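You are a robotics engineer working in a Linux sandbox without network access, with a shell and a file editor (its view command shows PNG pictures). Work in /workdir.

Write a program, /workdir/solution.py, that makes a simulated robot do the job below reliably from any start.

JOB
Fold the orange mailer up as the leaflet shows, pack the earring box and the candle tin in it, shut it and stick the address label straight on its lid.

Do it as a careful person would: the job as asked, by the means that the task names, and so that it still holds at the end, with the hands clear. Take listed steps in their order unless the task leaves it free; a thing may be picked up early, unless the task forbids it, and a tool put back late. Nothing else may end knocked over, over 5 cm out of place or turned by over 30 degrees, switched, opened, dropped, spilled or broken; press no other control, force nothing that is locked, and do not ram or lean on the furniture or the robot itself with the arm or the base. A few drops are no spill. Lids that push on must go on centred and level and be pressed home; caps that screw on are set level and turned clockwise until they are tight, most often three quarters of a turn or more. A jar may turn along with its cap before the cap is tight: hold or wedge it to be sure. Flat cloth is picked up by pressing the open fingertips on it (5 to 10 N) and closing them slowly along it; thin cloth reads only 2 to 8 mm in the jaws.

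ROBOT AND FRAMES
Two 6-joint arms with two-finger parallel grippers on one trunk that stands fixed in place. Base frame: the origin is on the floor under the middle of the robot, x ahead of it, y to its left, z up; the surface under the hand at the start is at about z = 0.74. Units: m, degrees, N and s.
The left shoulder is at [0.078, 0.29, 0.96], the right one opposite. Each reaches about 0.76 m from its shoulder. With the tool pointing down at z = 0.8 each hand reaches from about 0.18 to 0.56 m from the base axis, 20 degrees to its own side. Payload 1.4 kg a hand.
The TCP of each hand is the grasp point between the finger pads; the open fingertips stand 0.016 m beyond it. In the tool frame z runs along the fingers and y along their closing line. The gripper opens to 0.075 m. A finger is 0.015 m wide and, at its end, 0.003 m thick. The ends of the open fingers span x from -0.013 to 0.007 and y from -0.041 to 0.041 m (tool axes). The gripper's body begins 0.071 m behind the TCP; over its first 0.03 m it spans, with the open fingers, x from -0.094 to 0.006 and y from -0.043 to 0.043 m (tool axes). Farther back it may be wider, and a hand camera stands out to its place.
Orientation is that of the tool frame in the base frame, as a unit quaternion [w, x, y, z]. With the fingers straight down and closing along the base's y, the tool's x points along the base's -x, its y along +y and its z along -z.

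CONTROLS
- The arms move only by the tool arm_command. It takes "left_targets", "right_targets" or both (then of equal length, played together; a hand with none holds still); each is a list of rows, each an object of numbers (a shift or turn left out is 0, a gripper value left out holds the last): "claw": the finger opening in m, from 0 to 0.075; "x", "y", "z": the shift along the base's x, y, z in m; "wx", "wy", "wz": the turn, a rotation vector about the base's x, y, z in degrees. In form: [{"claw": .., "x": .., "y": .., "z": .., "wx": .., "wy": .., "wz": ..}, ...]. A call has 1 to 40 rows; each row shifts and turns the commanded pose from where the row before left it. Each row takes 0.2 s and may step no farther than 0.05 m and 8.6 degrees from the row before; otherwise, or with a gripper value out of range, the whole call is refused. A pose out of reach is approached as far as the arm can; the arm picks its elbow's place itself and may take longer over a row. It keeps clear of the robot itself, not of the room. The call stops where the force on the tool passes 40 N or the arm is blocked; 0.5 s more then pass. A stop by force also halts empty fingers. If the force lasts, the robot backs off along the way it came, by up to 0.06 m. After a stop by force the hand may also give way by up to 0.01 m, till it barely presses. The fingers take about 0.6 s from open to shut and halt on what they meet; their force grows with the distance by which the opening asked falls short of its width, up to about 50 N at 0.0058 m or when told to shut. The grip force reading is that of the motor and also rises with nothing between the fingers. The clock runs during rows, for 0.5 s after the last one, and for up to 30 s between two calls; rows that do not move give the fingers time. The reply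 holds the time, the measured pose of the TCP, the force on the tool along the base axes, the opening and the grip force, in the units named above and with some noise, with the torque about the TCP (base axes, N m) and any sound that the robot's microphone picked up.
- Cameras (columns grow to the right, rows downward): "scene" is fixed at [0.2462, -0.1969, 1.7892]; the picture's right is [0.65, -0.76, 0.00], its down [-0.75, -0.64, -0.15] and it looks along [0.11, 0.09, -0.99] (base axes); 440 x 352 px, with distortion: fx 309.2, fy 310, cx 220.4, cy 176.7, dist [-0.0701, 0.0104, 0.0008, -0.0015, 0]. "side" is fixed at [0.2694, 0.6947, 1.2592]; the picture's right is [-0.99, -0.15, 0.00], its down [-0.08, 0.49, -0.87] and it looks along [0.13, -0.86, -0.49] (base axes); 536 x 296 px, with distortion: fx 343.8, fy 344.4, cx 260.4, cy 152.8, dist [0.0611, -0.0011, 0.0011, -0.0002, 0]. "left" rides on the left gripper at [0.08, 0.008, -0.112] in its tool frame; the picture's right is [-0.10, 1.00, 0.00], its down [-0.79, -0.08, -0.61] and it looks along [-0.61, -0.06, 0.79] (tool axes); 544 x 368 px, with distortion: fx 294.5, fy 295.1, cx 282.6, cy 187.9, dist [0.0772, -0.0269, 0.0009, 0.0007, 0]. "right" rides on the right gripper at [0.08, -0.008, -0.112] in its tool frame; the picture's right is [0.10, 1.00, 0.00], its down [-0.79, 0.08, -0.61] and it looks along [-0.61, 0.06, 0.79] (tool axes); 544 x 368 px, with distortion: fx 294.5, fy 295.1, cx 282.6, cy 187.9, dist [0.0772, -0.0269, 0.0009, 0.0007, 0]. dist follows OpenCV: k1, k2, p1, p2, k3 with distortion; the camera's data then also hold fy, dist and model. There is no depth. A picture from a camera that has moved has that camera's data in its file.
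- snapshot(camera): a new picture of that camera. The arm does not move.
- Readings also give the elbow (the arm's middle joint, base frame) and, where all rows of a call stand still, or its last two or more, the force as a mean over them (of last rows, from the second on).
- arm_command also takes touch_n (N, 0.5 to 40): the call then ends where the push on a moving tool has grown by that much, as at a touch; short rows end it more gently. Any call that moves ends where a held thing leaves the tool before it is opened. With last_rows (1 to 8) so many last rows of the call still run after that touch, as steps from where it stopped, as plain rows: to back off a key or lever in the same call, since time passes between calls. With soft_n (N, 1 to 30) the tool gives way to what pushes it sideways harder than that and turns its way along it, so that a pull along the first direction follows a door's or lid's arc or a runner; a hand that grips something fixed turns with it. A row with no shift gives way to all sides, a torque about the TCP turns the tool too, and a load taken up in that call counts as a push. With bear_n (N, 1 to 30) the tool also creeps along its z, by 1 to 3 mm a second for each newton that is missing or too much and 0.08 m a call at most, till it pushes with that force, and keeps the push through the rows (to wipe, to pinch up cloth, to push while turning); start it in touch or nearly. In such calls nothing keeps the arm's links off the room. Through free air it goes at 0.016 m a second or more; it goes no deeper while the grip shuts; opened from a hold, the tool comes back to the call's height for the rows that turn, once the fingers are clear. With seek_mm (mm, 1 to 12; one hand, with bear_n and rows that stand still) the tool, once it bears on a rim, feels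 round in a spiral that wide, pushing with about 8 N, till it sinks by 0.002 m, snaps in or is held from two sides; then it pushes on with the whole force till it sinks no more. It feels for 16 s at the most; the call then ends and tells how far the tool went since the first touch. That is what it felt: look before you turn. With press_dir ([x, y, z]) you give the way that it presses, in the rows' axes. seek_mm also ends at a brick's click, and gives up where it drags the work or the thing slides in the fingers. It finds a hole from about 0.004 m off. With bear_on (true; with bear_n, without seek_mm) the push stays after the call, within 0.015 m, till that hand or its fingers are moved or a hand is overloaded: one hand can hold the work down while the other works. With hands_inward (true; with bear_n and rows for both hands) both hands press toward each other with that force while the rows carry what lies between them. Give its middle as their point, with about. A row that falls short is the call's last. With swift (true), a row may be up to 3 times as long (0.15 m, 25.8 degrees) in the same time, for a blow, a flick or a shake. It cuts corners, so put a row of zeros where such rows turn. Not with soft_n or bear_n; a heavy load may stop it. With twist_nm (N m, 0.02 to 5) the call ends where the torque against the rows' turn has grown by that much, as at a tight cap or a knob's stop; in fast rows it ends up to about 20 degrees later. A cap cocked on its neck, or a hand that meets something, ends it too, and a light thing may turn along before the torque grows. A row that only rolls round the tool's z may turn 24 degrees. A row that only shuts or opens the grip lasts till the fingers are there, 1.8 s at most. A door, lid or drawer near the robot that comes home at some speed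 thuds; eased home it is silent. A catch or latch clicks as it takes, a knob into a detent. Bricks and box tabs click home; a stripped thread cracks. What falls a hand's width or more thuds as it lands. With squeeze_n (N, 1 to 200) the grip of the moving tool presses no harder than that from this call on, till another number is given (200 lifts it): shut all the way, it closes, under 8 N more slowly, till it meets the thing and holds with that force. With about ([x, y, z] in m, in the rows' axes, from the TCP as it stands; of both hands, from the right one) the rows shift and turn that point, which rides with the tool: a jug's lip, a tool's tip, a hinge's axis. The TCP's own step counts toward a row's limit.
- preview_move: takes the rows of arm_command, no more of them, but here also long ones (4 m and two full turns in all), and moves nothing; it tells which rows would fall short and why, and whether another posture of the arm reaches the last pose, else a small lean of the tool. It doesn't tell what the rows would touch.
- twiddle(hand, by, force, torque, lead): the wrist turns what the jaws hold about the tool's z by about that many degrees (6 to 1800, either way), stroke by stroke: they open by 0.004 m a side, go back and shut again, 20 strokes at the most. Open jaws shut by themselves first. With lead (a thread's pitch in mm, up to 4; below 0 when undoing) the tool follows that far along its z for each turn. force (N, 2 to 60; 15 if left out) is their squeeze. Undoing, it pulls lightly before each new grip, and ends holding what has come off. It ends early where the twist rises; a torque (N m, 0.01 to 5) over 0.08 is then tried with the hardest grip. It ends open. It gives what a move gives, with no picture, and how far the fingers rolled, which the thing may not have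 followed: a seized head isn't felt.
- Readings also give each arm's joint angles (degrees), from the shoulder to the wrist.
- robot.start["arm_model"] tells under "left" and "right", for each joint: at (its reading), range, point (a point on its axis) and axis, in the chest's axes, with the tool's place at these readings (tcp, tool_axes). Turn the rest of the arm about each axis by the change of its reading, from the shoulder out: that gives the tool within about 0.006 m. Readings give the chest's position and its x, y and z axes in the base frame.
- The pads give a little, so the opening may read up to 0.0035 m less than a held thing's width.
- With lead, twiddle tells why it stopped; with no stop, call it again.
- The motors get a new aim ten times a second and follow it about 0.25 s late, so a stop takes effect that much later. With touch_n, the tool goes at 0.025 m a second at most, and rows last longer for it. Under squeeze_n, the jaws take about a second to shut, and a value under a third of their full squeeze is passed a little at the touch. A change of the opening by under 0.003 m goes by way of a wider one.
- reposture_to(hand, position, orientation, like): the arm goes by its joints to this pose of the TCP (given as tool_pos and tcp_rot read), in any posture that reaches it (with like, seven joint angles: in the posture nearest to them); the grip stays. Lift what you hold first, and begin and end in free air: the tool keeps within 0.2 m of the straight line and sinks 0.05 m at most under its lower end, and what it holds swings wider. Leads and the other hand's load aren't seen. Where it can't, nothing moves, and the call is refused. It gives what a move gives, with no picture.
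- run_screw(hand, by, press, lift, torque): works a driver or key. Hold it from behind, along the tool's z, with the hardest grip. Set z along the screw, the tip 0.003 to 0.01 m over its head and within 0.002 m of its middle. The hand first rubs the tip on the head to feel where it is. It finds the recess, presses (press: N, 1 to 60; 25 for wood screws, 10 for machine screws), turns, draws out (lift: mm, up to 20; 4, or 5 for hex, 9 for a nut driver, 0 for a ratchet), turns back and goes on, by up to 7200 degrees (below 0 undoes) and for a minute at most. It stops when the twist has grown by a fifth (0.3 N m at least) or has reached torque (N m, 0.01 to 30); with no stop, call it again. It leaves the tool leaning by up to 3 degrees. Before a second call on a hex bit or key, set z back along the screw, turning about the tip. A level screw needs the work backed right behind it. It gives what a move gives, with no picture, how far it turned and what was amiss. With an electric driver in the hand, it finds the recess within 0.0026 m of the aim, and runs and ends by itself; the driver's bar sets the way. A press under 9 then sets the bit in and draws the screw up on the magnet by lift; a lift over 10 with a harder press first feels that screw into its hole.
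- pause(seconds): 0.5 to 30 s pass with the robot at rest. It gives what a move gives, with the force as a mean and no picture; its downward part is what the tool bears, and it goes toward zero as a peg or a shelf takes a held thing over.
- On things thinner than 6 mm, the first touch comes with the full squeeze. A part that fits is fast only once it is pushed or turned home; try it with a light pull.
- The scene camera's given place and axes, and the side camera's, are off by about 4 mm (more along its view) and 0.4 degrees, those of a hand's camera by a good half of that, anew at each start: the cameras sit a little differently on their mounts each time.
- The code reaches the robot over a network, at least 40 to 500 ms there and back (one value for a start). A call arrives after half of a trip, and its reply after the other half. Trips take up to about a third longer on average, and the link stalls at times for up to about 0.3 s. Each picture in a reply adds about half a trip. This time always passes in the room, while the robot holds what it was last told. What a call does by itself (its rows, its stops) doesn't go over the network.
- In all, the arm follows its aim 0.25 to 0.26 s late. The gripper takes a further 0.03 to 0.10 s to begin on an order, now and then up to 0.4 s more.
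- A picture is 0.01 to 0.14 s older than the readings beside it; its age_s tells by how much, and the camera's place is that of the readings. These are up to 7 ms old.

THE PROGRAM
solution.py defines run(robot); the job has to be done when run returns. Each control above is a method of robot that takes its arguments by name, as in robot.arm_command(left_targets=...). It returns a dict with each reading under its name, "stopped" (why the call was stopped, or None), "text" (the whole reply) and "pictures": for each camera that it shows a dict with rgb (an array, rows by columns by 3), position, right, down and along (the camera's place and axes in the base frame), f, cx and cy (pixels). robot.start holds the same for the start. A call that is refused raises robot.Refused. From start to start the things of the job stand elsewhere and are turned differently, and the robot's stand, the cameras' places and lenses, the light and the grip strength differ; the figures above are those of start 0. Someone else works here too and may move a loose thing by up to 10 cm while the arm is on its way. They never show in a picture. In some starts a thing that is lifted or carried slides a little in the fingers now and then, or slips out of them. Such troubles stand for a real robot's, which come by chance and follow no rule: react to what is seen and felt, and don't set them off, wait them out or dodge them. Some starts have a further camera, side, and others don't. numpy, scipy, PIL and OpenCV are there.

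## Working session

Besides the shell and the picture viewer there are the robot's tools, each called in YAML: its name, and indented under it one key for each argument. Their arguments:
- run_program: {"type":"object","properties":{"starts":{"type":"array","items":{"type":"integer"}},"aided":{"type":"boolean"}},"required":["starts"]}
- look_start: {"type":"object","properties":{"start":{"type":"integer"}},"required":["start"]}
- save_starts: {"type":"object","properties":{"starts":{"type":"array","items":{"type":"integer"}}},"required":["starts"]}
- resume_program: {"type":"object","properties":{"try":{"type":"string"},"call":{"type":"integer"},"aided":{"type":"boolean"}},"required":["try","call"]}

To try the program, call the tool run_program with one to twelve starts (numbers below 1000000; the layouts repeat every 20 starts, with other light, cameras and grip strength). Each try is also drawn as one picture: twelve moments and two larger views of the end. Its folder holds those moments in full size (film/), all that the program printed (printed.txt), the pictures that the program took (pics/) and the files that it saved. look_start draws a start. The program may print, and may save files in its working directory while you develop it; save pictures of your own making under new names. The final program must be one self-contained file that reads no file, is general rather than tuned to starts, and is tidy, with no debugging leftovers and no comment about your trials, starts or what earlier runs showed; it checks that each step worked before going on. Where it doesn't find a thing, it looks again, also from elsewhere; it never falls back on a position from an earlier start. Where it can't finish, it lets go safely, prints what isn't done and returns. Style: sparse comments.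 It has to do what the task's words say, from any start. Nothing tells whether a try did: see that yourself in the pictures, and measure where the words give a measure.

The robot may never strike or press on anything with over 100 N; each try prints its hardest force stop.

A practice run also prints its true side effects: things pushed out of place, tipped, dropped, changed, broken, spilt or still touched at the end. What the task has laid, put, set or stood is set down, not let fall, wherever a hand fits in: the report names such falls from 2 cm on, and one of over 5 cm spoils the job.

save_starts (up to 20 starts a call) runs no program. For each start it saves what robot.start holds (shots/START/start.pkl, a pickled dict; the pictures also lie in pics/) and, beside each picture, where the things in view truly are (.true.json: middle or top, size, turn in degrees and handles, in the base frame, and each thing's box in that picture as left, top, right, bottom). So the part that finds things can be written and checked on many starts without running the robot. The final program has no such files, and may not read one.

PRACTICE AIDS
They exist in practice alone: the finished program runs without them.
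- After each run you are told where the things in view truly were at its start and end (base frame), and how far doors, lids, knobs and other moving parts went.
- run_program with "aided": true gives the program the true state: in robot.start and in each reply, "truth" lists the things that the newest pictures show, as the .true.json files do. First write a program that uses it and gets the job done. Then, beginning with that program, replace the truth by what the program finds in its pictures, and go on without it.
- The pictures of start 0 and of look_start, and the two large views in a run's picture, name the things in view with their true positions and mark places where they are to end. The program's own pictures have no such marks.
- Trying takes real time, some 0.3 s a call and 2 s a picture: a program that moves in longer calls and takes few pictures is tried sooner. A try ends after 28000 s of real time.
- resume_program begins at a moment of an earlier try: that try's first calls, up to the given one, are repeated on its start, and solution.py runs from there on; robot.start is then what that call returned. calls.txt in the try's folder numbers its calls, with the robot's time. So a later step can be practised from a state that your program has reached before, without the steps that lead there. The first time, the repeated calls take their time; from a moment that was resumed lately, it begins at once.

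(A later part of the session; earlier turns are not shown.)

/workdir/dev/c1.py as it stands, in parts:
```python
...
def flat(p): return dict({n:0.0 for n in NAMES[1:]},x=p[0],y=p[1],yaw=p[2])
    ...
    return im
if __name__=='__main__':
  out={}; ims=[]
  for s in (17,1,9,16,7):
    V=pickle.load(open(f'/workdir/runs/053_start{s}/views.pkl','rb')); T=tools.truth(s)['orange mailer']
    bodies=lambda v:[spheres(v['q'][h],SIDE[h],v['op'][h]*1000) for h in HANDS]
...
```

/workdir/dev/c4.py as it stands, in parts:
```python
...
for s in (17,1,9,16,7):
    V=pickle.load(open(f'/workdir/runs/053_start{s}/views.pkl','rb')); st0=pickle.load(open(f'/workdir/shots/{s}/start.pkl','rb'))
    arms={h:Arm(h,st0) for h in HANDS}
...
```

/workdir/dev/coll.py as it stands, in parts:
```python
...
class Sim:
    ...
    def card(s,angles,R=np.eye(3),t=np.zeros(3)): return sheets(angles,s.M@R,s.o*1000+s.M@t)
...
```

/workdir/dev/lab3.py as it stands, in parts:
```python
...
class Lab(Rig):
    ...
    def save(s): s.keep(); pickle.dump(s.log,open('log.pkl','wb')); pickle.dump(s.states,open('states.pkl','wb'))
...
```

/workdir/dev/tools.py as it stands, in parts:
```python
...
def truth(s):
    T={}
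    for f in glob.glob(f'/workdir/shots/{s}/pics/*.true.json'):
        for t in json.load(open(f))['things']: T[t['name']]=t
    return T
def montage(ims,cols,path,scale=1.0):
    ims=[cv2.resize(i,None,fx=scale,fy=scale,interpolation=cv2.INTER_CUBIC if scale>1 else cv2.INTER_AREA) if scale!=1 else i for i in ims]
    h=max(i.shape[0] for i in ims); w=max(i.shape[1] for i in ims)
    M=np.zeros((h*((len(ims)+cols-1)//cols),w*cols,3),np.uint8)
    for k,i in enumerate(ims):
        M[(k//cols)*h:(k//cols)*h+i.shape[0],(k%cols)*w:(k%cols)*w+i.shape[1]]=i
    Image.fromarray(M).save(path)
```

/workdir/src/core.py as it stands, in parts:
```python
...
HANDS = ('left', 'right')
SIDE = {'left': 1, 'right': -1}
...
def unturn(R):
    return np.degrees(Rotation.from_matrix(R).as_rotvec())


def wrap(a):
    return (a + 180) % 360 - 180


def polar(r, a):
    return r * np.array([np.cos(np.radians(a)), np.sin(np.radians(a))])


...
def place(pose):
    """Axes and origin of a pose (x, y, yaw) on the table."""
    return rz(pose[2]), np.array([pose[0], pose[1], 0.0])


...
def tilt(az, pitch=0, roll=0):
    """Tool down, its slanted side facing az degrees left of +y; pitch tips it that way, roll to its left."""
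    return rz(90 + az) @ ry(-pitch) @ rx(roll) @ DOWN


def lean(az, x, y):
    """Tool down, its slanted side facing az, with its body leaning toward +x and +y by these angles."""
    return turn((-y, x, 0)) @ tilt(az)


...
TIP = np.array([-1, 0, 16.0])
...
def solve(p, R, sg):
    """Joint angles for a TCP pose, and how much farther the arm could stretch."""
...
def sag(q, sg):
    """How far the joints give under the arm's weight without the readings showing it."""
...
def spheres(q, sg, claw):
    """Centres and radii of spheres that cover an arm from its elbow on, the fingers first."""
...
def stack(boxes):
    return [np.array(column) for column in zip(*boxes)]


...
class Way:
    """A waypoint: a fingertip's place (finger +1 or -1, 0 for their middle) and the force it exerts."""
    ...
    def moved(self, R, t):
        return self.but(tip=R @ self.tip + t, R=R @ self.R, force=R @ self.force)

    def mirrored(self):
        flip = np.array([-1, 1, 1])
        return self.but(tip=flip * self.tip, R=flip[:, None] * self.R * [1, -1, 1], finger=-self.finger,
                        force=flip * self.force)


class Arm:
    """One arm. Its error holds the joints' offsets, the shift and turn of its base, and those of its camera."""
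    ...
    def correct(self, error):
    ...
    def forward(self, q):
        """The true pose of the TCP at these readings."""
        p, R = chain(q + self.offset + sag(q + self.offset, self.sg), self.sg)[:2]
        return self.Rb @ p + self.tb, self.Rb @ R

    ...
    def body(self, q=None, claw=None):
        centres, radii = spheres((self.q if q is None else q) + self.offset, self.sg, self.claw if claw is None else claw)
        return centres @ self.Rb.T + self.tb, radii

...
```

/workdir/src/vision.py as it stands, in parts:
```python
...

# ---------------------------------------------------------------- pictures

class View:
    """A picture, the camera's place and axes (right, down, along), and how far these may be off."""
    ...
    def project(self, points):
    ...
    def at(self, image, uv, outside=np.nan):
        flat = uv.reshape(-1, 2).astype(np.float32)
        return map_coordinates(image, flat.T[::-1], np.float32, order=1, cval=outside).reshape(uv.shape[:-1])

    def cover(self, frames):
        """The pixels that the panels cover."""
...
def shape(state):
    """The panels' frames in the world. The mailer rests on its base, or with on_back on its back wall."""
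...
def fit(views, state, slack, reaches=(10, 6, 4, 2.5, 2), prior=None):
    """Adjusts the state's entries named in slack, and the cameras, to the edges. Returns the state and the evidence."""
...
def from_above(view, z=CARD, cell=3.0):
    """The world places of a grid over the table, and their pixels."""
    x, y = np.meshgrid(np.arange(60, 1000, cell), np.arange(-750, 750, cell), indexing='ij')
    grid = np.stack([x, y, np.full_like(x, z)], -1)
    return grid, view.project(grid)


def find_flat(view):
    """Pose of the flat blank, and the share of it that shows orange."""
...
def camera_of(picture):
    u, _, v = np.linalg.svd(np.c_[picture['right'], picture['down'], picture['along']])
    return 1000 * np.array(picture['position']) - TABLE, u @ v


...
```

```bash
cd /workdir/dev; python c5.py 6 12 33 26 42 54 > /dev/null
```

```text
(no output)
```

View /workdir/v/a.png

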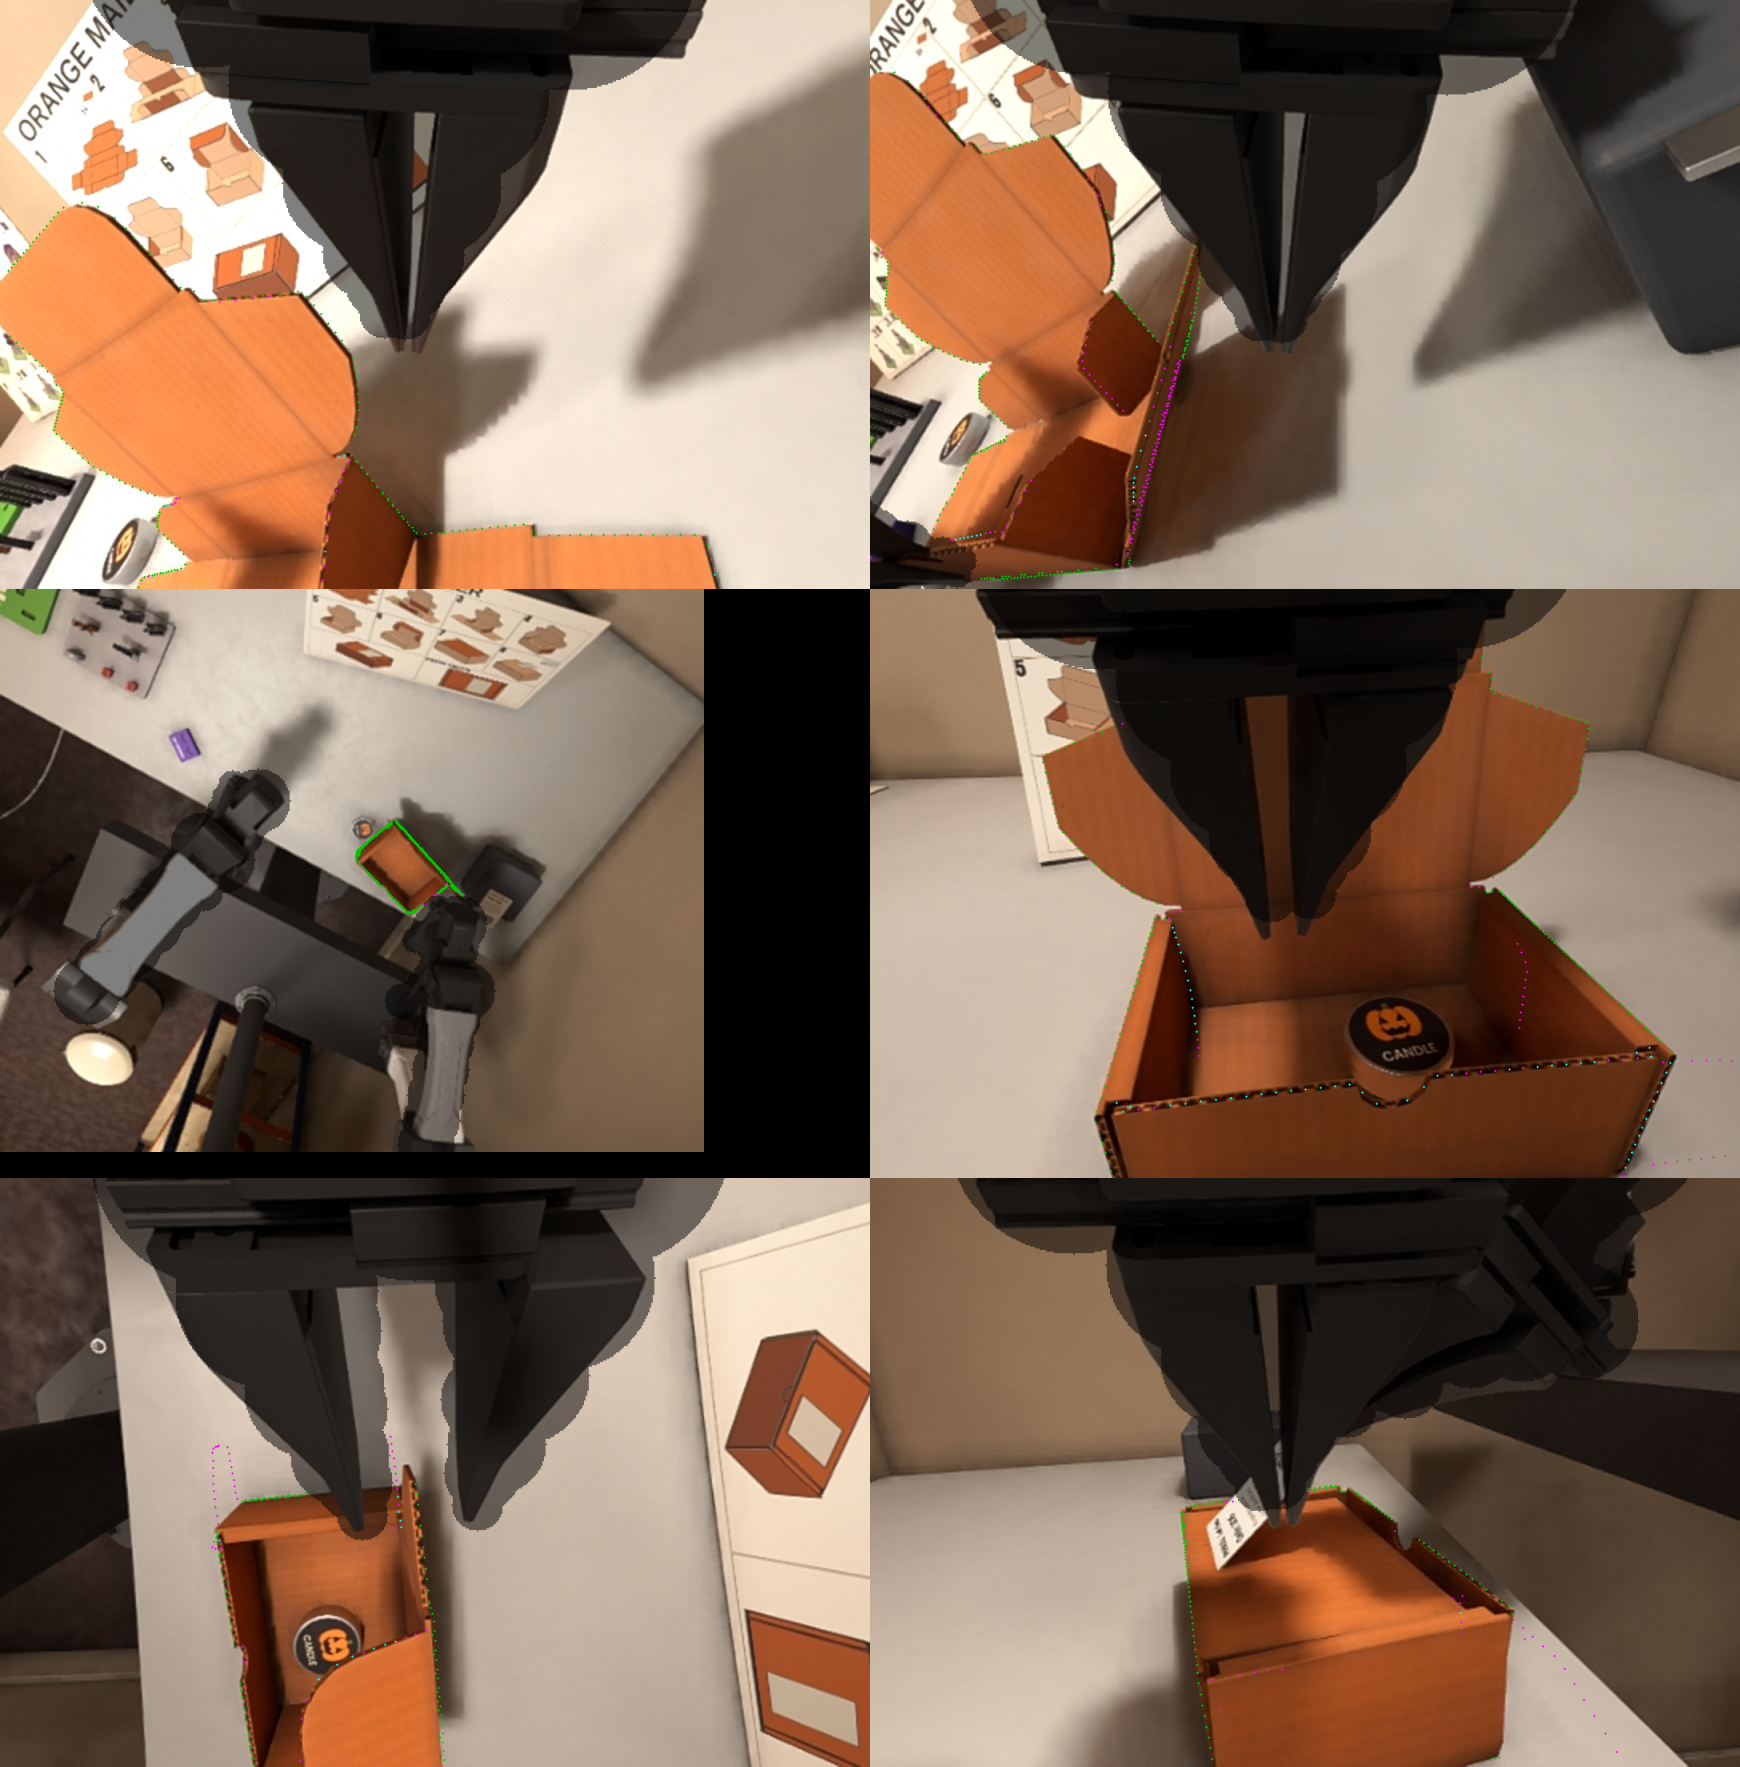

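```bash
cd /workdir
cd dev; cat > c6.py <<'E'
from c1 import *
OFF={'left':np.array([0.66,-1.55,2.4,-2.63,0.72,1.49]),'right':np.array([-0.94,0.66,0.12,0.72,-0.99,-2.21])}
err=pickle.load(open('err.pkl','rb'))[17][0]; st0=pickle.load(open('/workdir/shots/17/start.pkl','rb')); arms={h:Arm(h,st0) for h in HANDS}
for h in HANDS: arms[h].correct(err[h])
def d(tag,h,pose,w,mirror=False):
    if mirror: w=w.mirrored()
    M,o=place(pose); W=w.moved(M,o); q=solve(W.p,W.R,SIDE[h])[0]-OFF[h]; p,R=arms[h].forward(q); e=M.T@(p+R@(TIP+[0,W.finger*W.claw/2,0])+[2.4,.7,0]-W.tip); r=M.T@unturn(R@W.R.T)
    if mirror: e=e*[-1,1,1]; r=r*[1,-1,-1]
    print('%-12s'%tag,h[0],e.round(1),r.round(1))
S=(385,-17,-24); C=(385,20,-90)
d('holder','left',S,Way((-20,98,3),tilt(-90,0,-48),2)); d('lift','right',S,Way((30,-108,-3),tilt(-90,0,6),72,-1)); d('B','right',S,Way((30,-86,7),tilt(-90,0,33),2)); d('B top','right',S,Way((20,140,100),tilt(-90,0,40),2)); d('flap hold','left',S,Way((0,245,3),tilt(-90,0,-25),2))
d('pinch top','right',S,Way((32,35,117),tilt(-90,18,8),0)); d('fold end','right',S,Way((32,-48,15),tilt(-90,18,-16),0))
for h,m in (('right',False),('left',True)):
    o='left' if h=='right' else 'right'
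    d('hold',o,C,Way((-50,-51.5,17),tilt(-90,28),0),m)
    for t,w in (('bear0',Way((115,65,12),lean(0,42,0),2)),('bear155',Way((50,30,12),lean(-60,25,-30),2)),('fear0',Way((115,-65,12),lean(-60,30,-15),2)),('fear155',Way((50,-30,12),lean(-60,30,0),2)),('under',Way((204,-30,2),tilt(0,0,24),2,1)),('lid',Way((108,56,100),tilt(0,0,40),2)),('roll',Way((79,-5,30),tilt(0,30,1),0)),('seat',Way((79,0,60),tilt(-45,0,0),4)),('flap0',Way((25,60,200),lean(-70,60,5),2)),('flap136',Way((25,20,132),lean(-60,45,-30),2)),('wing0',Way((100,70,104),lean(0,55,0),2)),('wing150',Way((40,30,107),lean(-62,26,-48),2)),('close',Way((15,55,150),tilt(90,30,0),26,-1))): d(t,h,C,w,m)
    d('lidhold',o,C,Way((-42,53,120),tilt(90,-50,0),0),m)
d('pack','left',C,Way((28,5,7),tilt(0,25,0),40)); d('label','right',(388,-325,-88),Way((0,-26,74),np.c_[[1,0,0],np.cross([0,.669,-.743],[1,0,0]),[0,.669,-.743]],20)); d('place','right',(389,7,-79),Way((10,-24,66),np.c_[[1,0,0],np.cross([0,.669,-.743],[1,0,0]),[0,.669,-.743]],0))
E
python c6.py; cat > v1.py <<'E'
from tools import *
ims=[np.array(Image.open(f'/workdir/shots/{s}/pics/000_side.png').convert('RGB')) for s in (5,11,14,18)]
montage(ims,2,'/workdir/v/a.png',1.3)
E
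python v1.py
```

```text
holder       l [-0.7  3.7 -2.2] [-0.  -1.1  0.3]
lift         r [3.2 2.4 3.8] [0.3 0.  0.1]
B            r [2.7 2.6 4.5] [0.3 0.3 0.4]
B top        r [-0.6 -0.5  1.5] [-0.5  0.2  0.6]
flap hold    l [-3.6  3.6 -1.9] [-0.2 -0.9  0.2]
pinch top    r [-0.4  0.6  2. ] [-0.1  0.2  0.4]
fold end     r [3.  2.6 2.3] [ 0.4 -0.1 -0. ]
hold         l [0.2 2.4 0.9] [ 0.5 -0.   0. ]
bear0        r [-2.   3.7  5.9] [-0.2  0.4  0.3]
bear155      r [-0.2  2.4  2.4] [-0.2  0.1  0.7]
fear0        r [-0.3  3.9  3.4] [-0.   0.3  0.5]
fear155      r [0.1 3.4 3.8] [-0.1  0.1  0.3]
under        r [-2.3  5.6  5. ] [0.3 0.6 0.2]
lid          r [-2.   2.1  5.6] [-0.2  0.4  0.3]
roll         r [0.3 2.1 1.6] [-0.2  0.1  0.6]
seat         r [-1.1  2.9  3.4] [0.1 0.2 0.1]
flap0        r [-1.1  0.8  5.1] [-0.4  0.2  0.5]
flap136      r [-0.5  0.2  1.9] [-0.3 -0.   0.9]
wing0        r [-1.9  2.3  6.2] [-0.2  0.4  0.4]
wing150      r [-0.8  0.8  0.8] [-0.2 -0.1  1. ]
close        r [-0.4 -0.8  2.5] [-0.3 -0.2  0.4]
lidhold      l [-3.9  1.3  1.7] [ 0.7 -0.2  0.2]
hold         r [-1.7  2.2  1.9] [-0.2  0.2 -0.4]
bear0        l [ 4.6  0.5 -0.4] [ 0.8  0.3 -0.2]
bear155      l [ 2.   1.9 -0.5] [ 0.4 -0.2  0.1]
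fear0        l [2.  3.4 1.1] [ 0.7  0.2 -0. ]
fear155      l [1.9 2.6 0.3] [ 0.6  0.2 -0.1]
under        l [3.6 2.9 0.6] [ 0.9  0.5 -0.1]
lid          l [4.3 0.5 1. ] [ 0.7  0.3 -0.2]
roll         l [-0.2  0.7  1. ] [ 0.1 -0.2  0.2]
seat         l [1.1 1.  0.9] [ 0.4  0.3 -0.1]
flap0        l [4.2 0.4 1.7] [ 0.8  0.2 -0.3]
flap136      l [2.1 1.6 2. ] [ 0.5 -0.3 -0. ]
wing0        l [5.  0.3 0.5] [ 0.9  0.3 -0.3]
wing150      l [0.6 1.3 1.1] [ 0.3 -0.5  0.1]
close        l [ 1.8 -0.1  1.4] [ 0.4 -0.  -0. ]
lidhold      r [1.  1.8 4.8] [-0.3 -0.2 -0.5]
pack         l [-1.  -0.2 -1.8] [-0.   0.3 -0.1]
label        r [-3.3  5.5  1.1] [0.2 1.  0.9]
place        r [ 2.   2.3 -0.9] [-0.2 -0.4  0.8]
```

View /workdir/v/a.png

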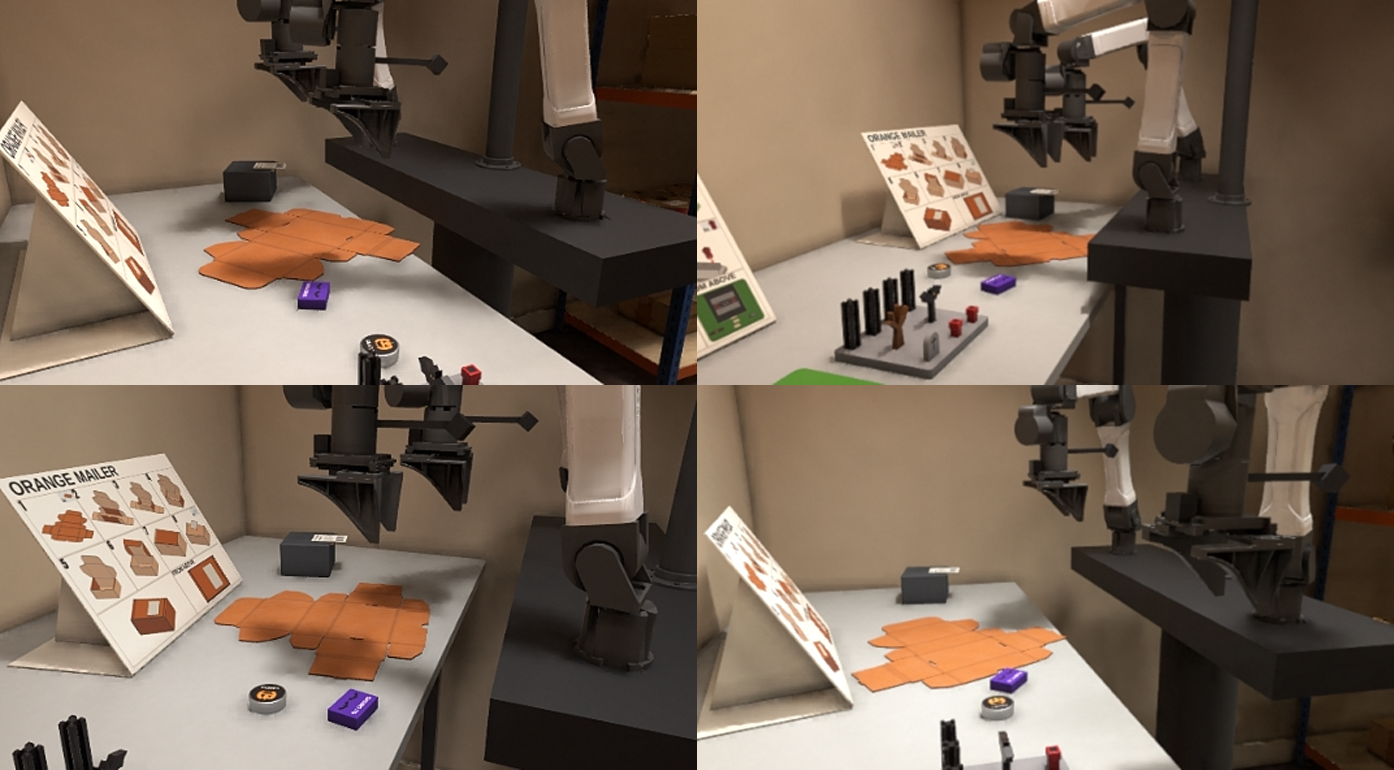

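```bash
cd /workdir/src; cat >> vision.py <<'E'


# ---------------------------------------------------------------- the table and the things on it

def disc(radius):
    return cv2.getStructuringElement(cv2.MORPH_ELLIPSE, (2 * int(radius) + 1,) * 2)


def bare_table(view, state):
    """The cells of the grid where the picture shows bare table or the mailer."""
    grid, uv = from_above(view, 0)
    tone = cv2.GaussianBlur(np.log(view.rgb + 20), (0, 0), 0.7)
    slope = np.hypot(*[cv2.Sobel(tone, -1, dx, 1 - dx) / 8 for dx in (0, 1)]).max(2)
    top = np.stack([view.at(view.rgb[..., k], uv, 0) for k in range(3)], -1)
    tint = view.at(view.orange, uv, 1)
    card = (view.at(view.cover(shape(state)), uv, 0) > 0.5).astype(np.uint8)
    plain = (view.at(view.open, uv, 0) > 0.9) & (view.at(slope, uv, 1) < 0.055)
    near = plain & (cv2.dilate(card, disc(14)) > cv2.dilate(card, disc(3)))
    bright = np.percentile(top.sum(2)[near], 75)
    usual = np.median(tint[near & (top.sum(2) > 0.8 * bright)])
    plain &= (top.sum(2) > 0.33 * bright) & (np.abs(tint - usual) < 0.055)
    plain = cv2.morphologyEx(plain.astype(np.uint8), cv2.MORPH_CLOSE, disc(1)) | cv2.dilate(card, disc(3))
    parts = cv2.connectedComponents(cv2.morphologyEx(plain, cv2.MORPH_OPEN, disc(4)), connectivity=4)[1]
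    return cv2.dilate((parts == np.bincount(parts[card > 0]).argmax()).astype(np.uint8), disc(1)) > 0


def ring(radius, z, count=24):
    return np.c_[polar(radius, np.arange(count) * 360 / count).T, np.full(count, z)]


def block(x, y, *heights):
    return np.array([(i * x / 2, j * y / 2, z) for z in heights for i, j in ((-1, -1), (1, -1), (1, 1), (-1, 1))])


def hug(view, vote, corners, pose, step=4.0):
    """Shifts and turns a convex thing until it covers the most votes. Returns its pose and their mean."""
    def score(pose):
        R, t = place(pose)
        uv = view.project(corners @ R.T + t)
        low = np.clip(uv.min(0).astype(int) - 2, 0, None)
        patch = vote[low[1]:max(int(uv[:, 1].max()) + 3, 0), low[0]:max(int(uv[:, 0].max()) + 3, 0)]
        if not patch.size:
            return 0, 0
        mask = np.zeros(np.multiply(patch.shape, 3), np.uint8)
        hull = cv2.convexHull(((uv - low + 1 / 3) * 24).astype(np.int32))
        cv2.fillConvexPoly(mask, hull, 255, shift=3)
        total = (cv2.resize(mask, patch.shape[::-1], interpolation=cv2.INTER_AREA) * patch).sum() / 255
        return total / max(cv2.contourArea(hull) / 576, 1)

    pose, best = np.array(pose, float), score(pose)
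    while step > 0.2:
        tries = [pose + step * d for d in np.r_[EYE, -EYE] * [1, 1, 1.5]]
        scores = [score(p) for p in tries]
        if max(scores) > best + 1e-5:
            pose, best = tries[int(np.argmax(scores))], max(scores)
        else:
            step /= 2
    return pose, best
E
cd ../dev; cat > c7.py <<'E'
from c1 import *
def scenes():
    for s in range(20):
        d=pickle.load(open(f'/workdir/shots/{s}/start.pkl','rb')); arms={h:Arm(h,d) for h in HANDS}
        yield s,View(d['pictures']['scene'],*camera_of(d['pictures']['scene']),[a.body() for a in arms.values()],(.01,.001))
    for s in (17,1,9,16,7):
        v=pickle.load(open(f'/workdir/runs/053_start{s}/views.pkl','rb'))[0]
        yield s,View(v['pic'],*camera_of(v['pic']),[spheres(v['q'][h],SIDE[h],75) for h in HANDS],(.01,.001))
def top(v,z=0):
    g,uv=from_above(v,z); return np.stack([v.at(v.rgb[...,k],uv,0) for k in range(3)],-1).astype(np.uint8)
if __name__=='__main__':
  ims=[]
  for s,v in scenes():
    pose,q=find_flat(v); st,ev=fit([v],flat(pose),dict(x=20,y=20,yaw=10)); T=tools.truth(s)['orange mailer']
    print(s,'%.2f'%q,np.round([st['x']-T['centre'][0]*1000,st['y']-T['centre'][1]*1000,wrap(st['yaw']-T['yaw'])]),end='; ')
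    m=bare_table(v,st); im=top(v); im[m]=im[m]*[.6,1,.6]; im=np.ascontiguousarray(im[::-1,::-1][20:,20:-50]); cv2.putText(im,str(s),(4,16),0,0.6,(0,0,255),2); ims.append(im)
  tools.montage(ims,5,'/workdir/v/a.png',0.9)
E
python c7.py
```

```text
0 0.56 [-3. 13.  1.]; 1 0.59 [14.  6. -0.]; 2 0.51 [  1. -12.  -0.]; 3 0.72 [-5.  2. -0.]; 4 0.57 [18.  6.  0.]; 5 0.65 [4. 1. 0.]; 6 0.68 [-6.  1.  1.]; 7 0.36 [ 8.  2. -0.]; 8 0.73 [-2.  1.  0.]; 9 0.76 [-3.  2. -0.]; 10 0.78 [-6. -3.  0.]; 11 0.60 [ 0.  3. -0.]; 12 0.72 [ 6. -3. -0.]; 13 0.52 [12.  4. -0.]; 14 0.57 [-1. -1. -0.]; 15 0.57 [-4.  4.  0.]; 16 0.60 [-0.  3. -0.]; 17 0.89 [-5. -6. -0.]; 18 0.66 [9. 4. 1.]; 19 0.52 [-2. -5. -0.]; 17 0.87 [-5. -6. -0.]; 1 0.54 [14.  6. -0.]; 9 0.80 [-0.  2. -0.]; 16 0.70 [-0.  3. -0.]; 7 0.66 [ 8.  2. -0.]; 
```

View /workdir/v/a.png

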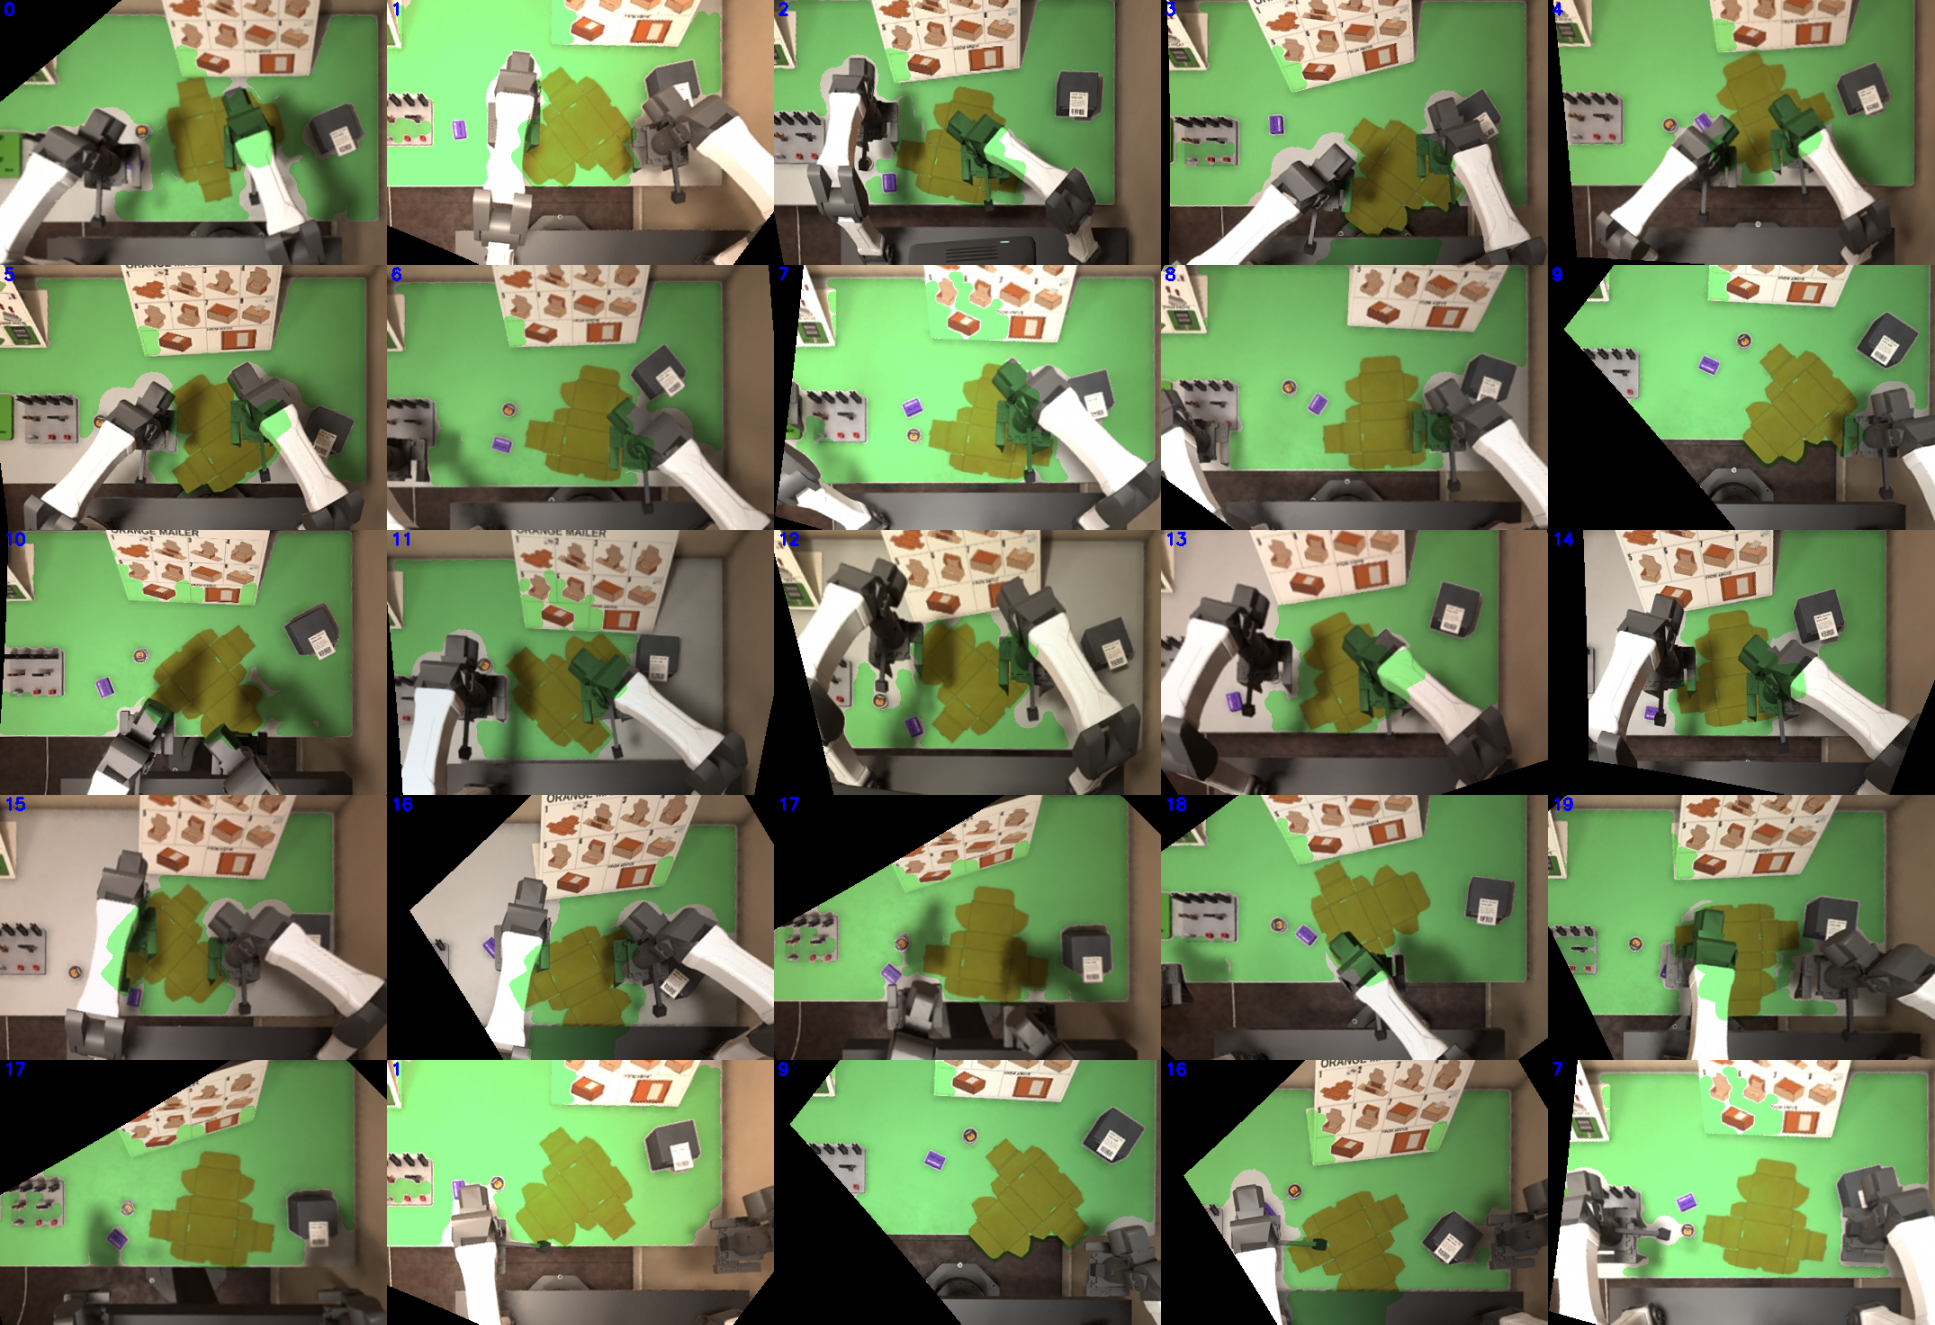

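```bash
cd /workdir/dev; cat > c8.py <<'E'
from c7 import *
rows=[]
for s,v in scenes():
    T=tools.truth(s)
    for n,w in (('candle tin',45),('earring box',45),('address label',110)):
        c=np.array(T[n]['centre'])*1000-TABLE if n in T else np.zeros(3); g=np.linspace(w,-w,96); X,Y=np.meshgrid(g,g,indexing='ij'); uv=v.project(np.stack([c[0]+X,c[1]+Y,0*X+c[2]],-1))
        rows.append(np.stack([v.at(v.rgb[...,k],uv,0) for k in range(3)],-1).astype(np.uint8))
tools.montage(rows,15,'/workdir/v/b.png',1.2)
ims=[np.array(tools.Image.open(f).convert('RGB'))[::-1,::-1] for f in ('/workdir/runs/051_start17/pics/397_right.png','/workdir/runs/051_start17/pics/403_right.png','/workdir/runs/051_start17/pics/416_right.png')]
b=np.array(tools.Image.open('/workdir/v/b.png')); h=np.hstack(ims); tools.Image.fromarray(np.vstack([b,np.pad(h,((0,0),(0,b.shape[1]-h.shape[1]),(0,0)))])).save('/workdir/v/a.png')
E
python c8.py
```

```text
(no output)
```

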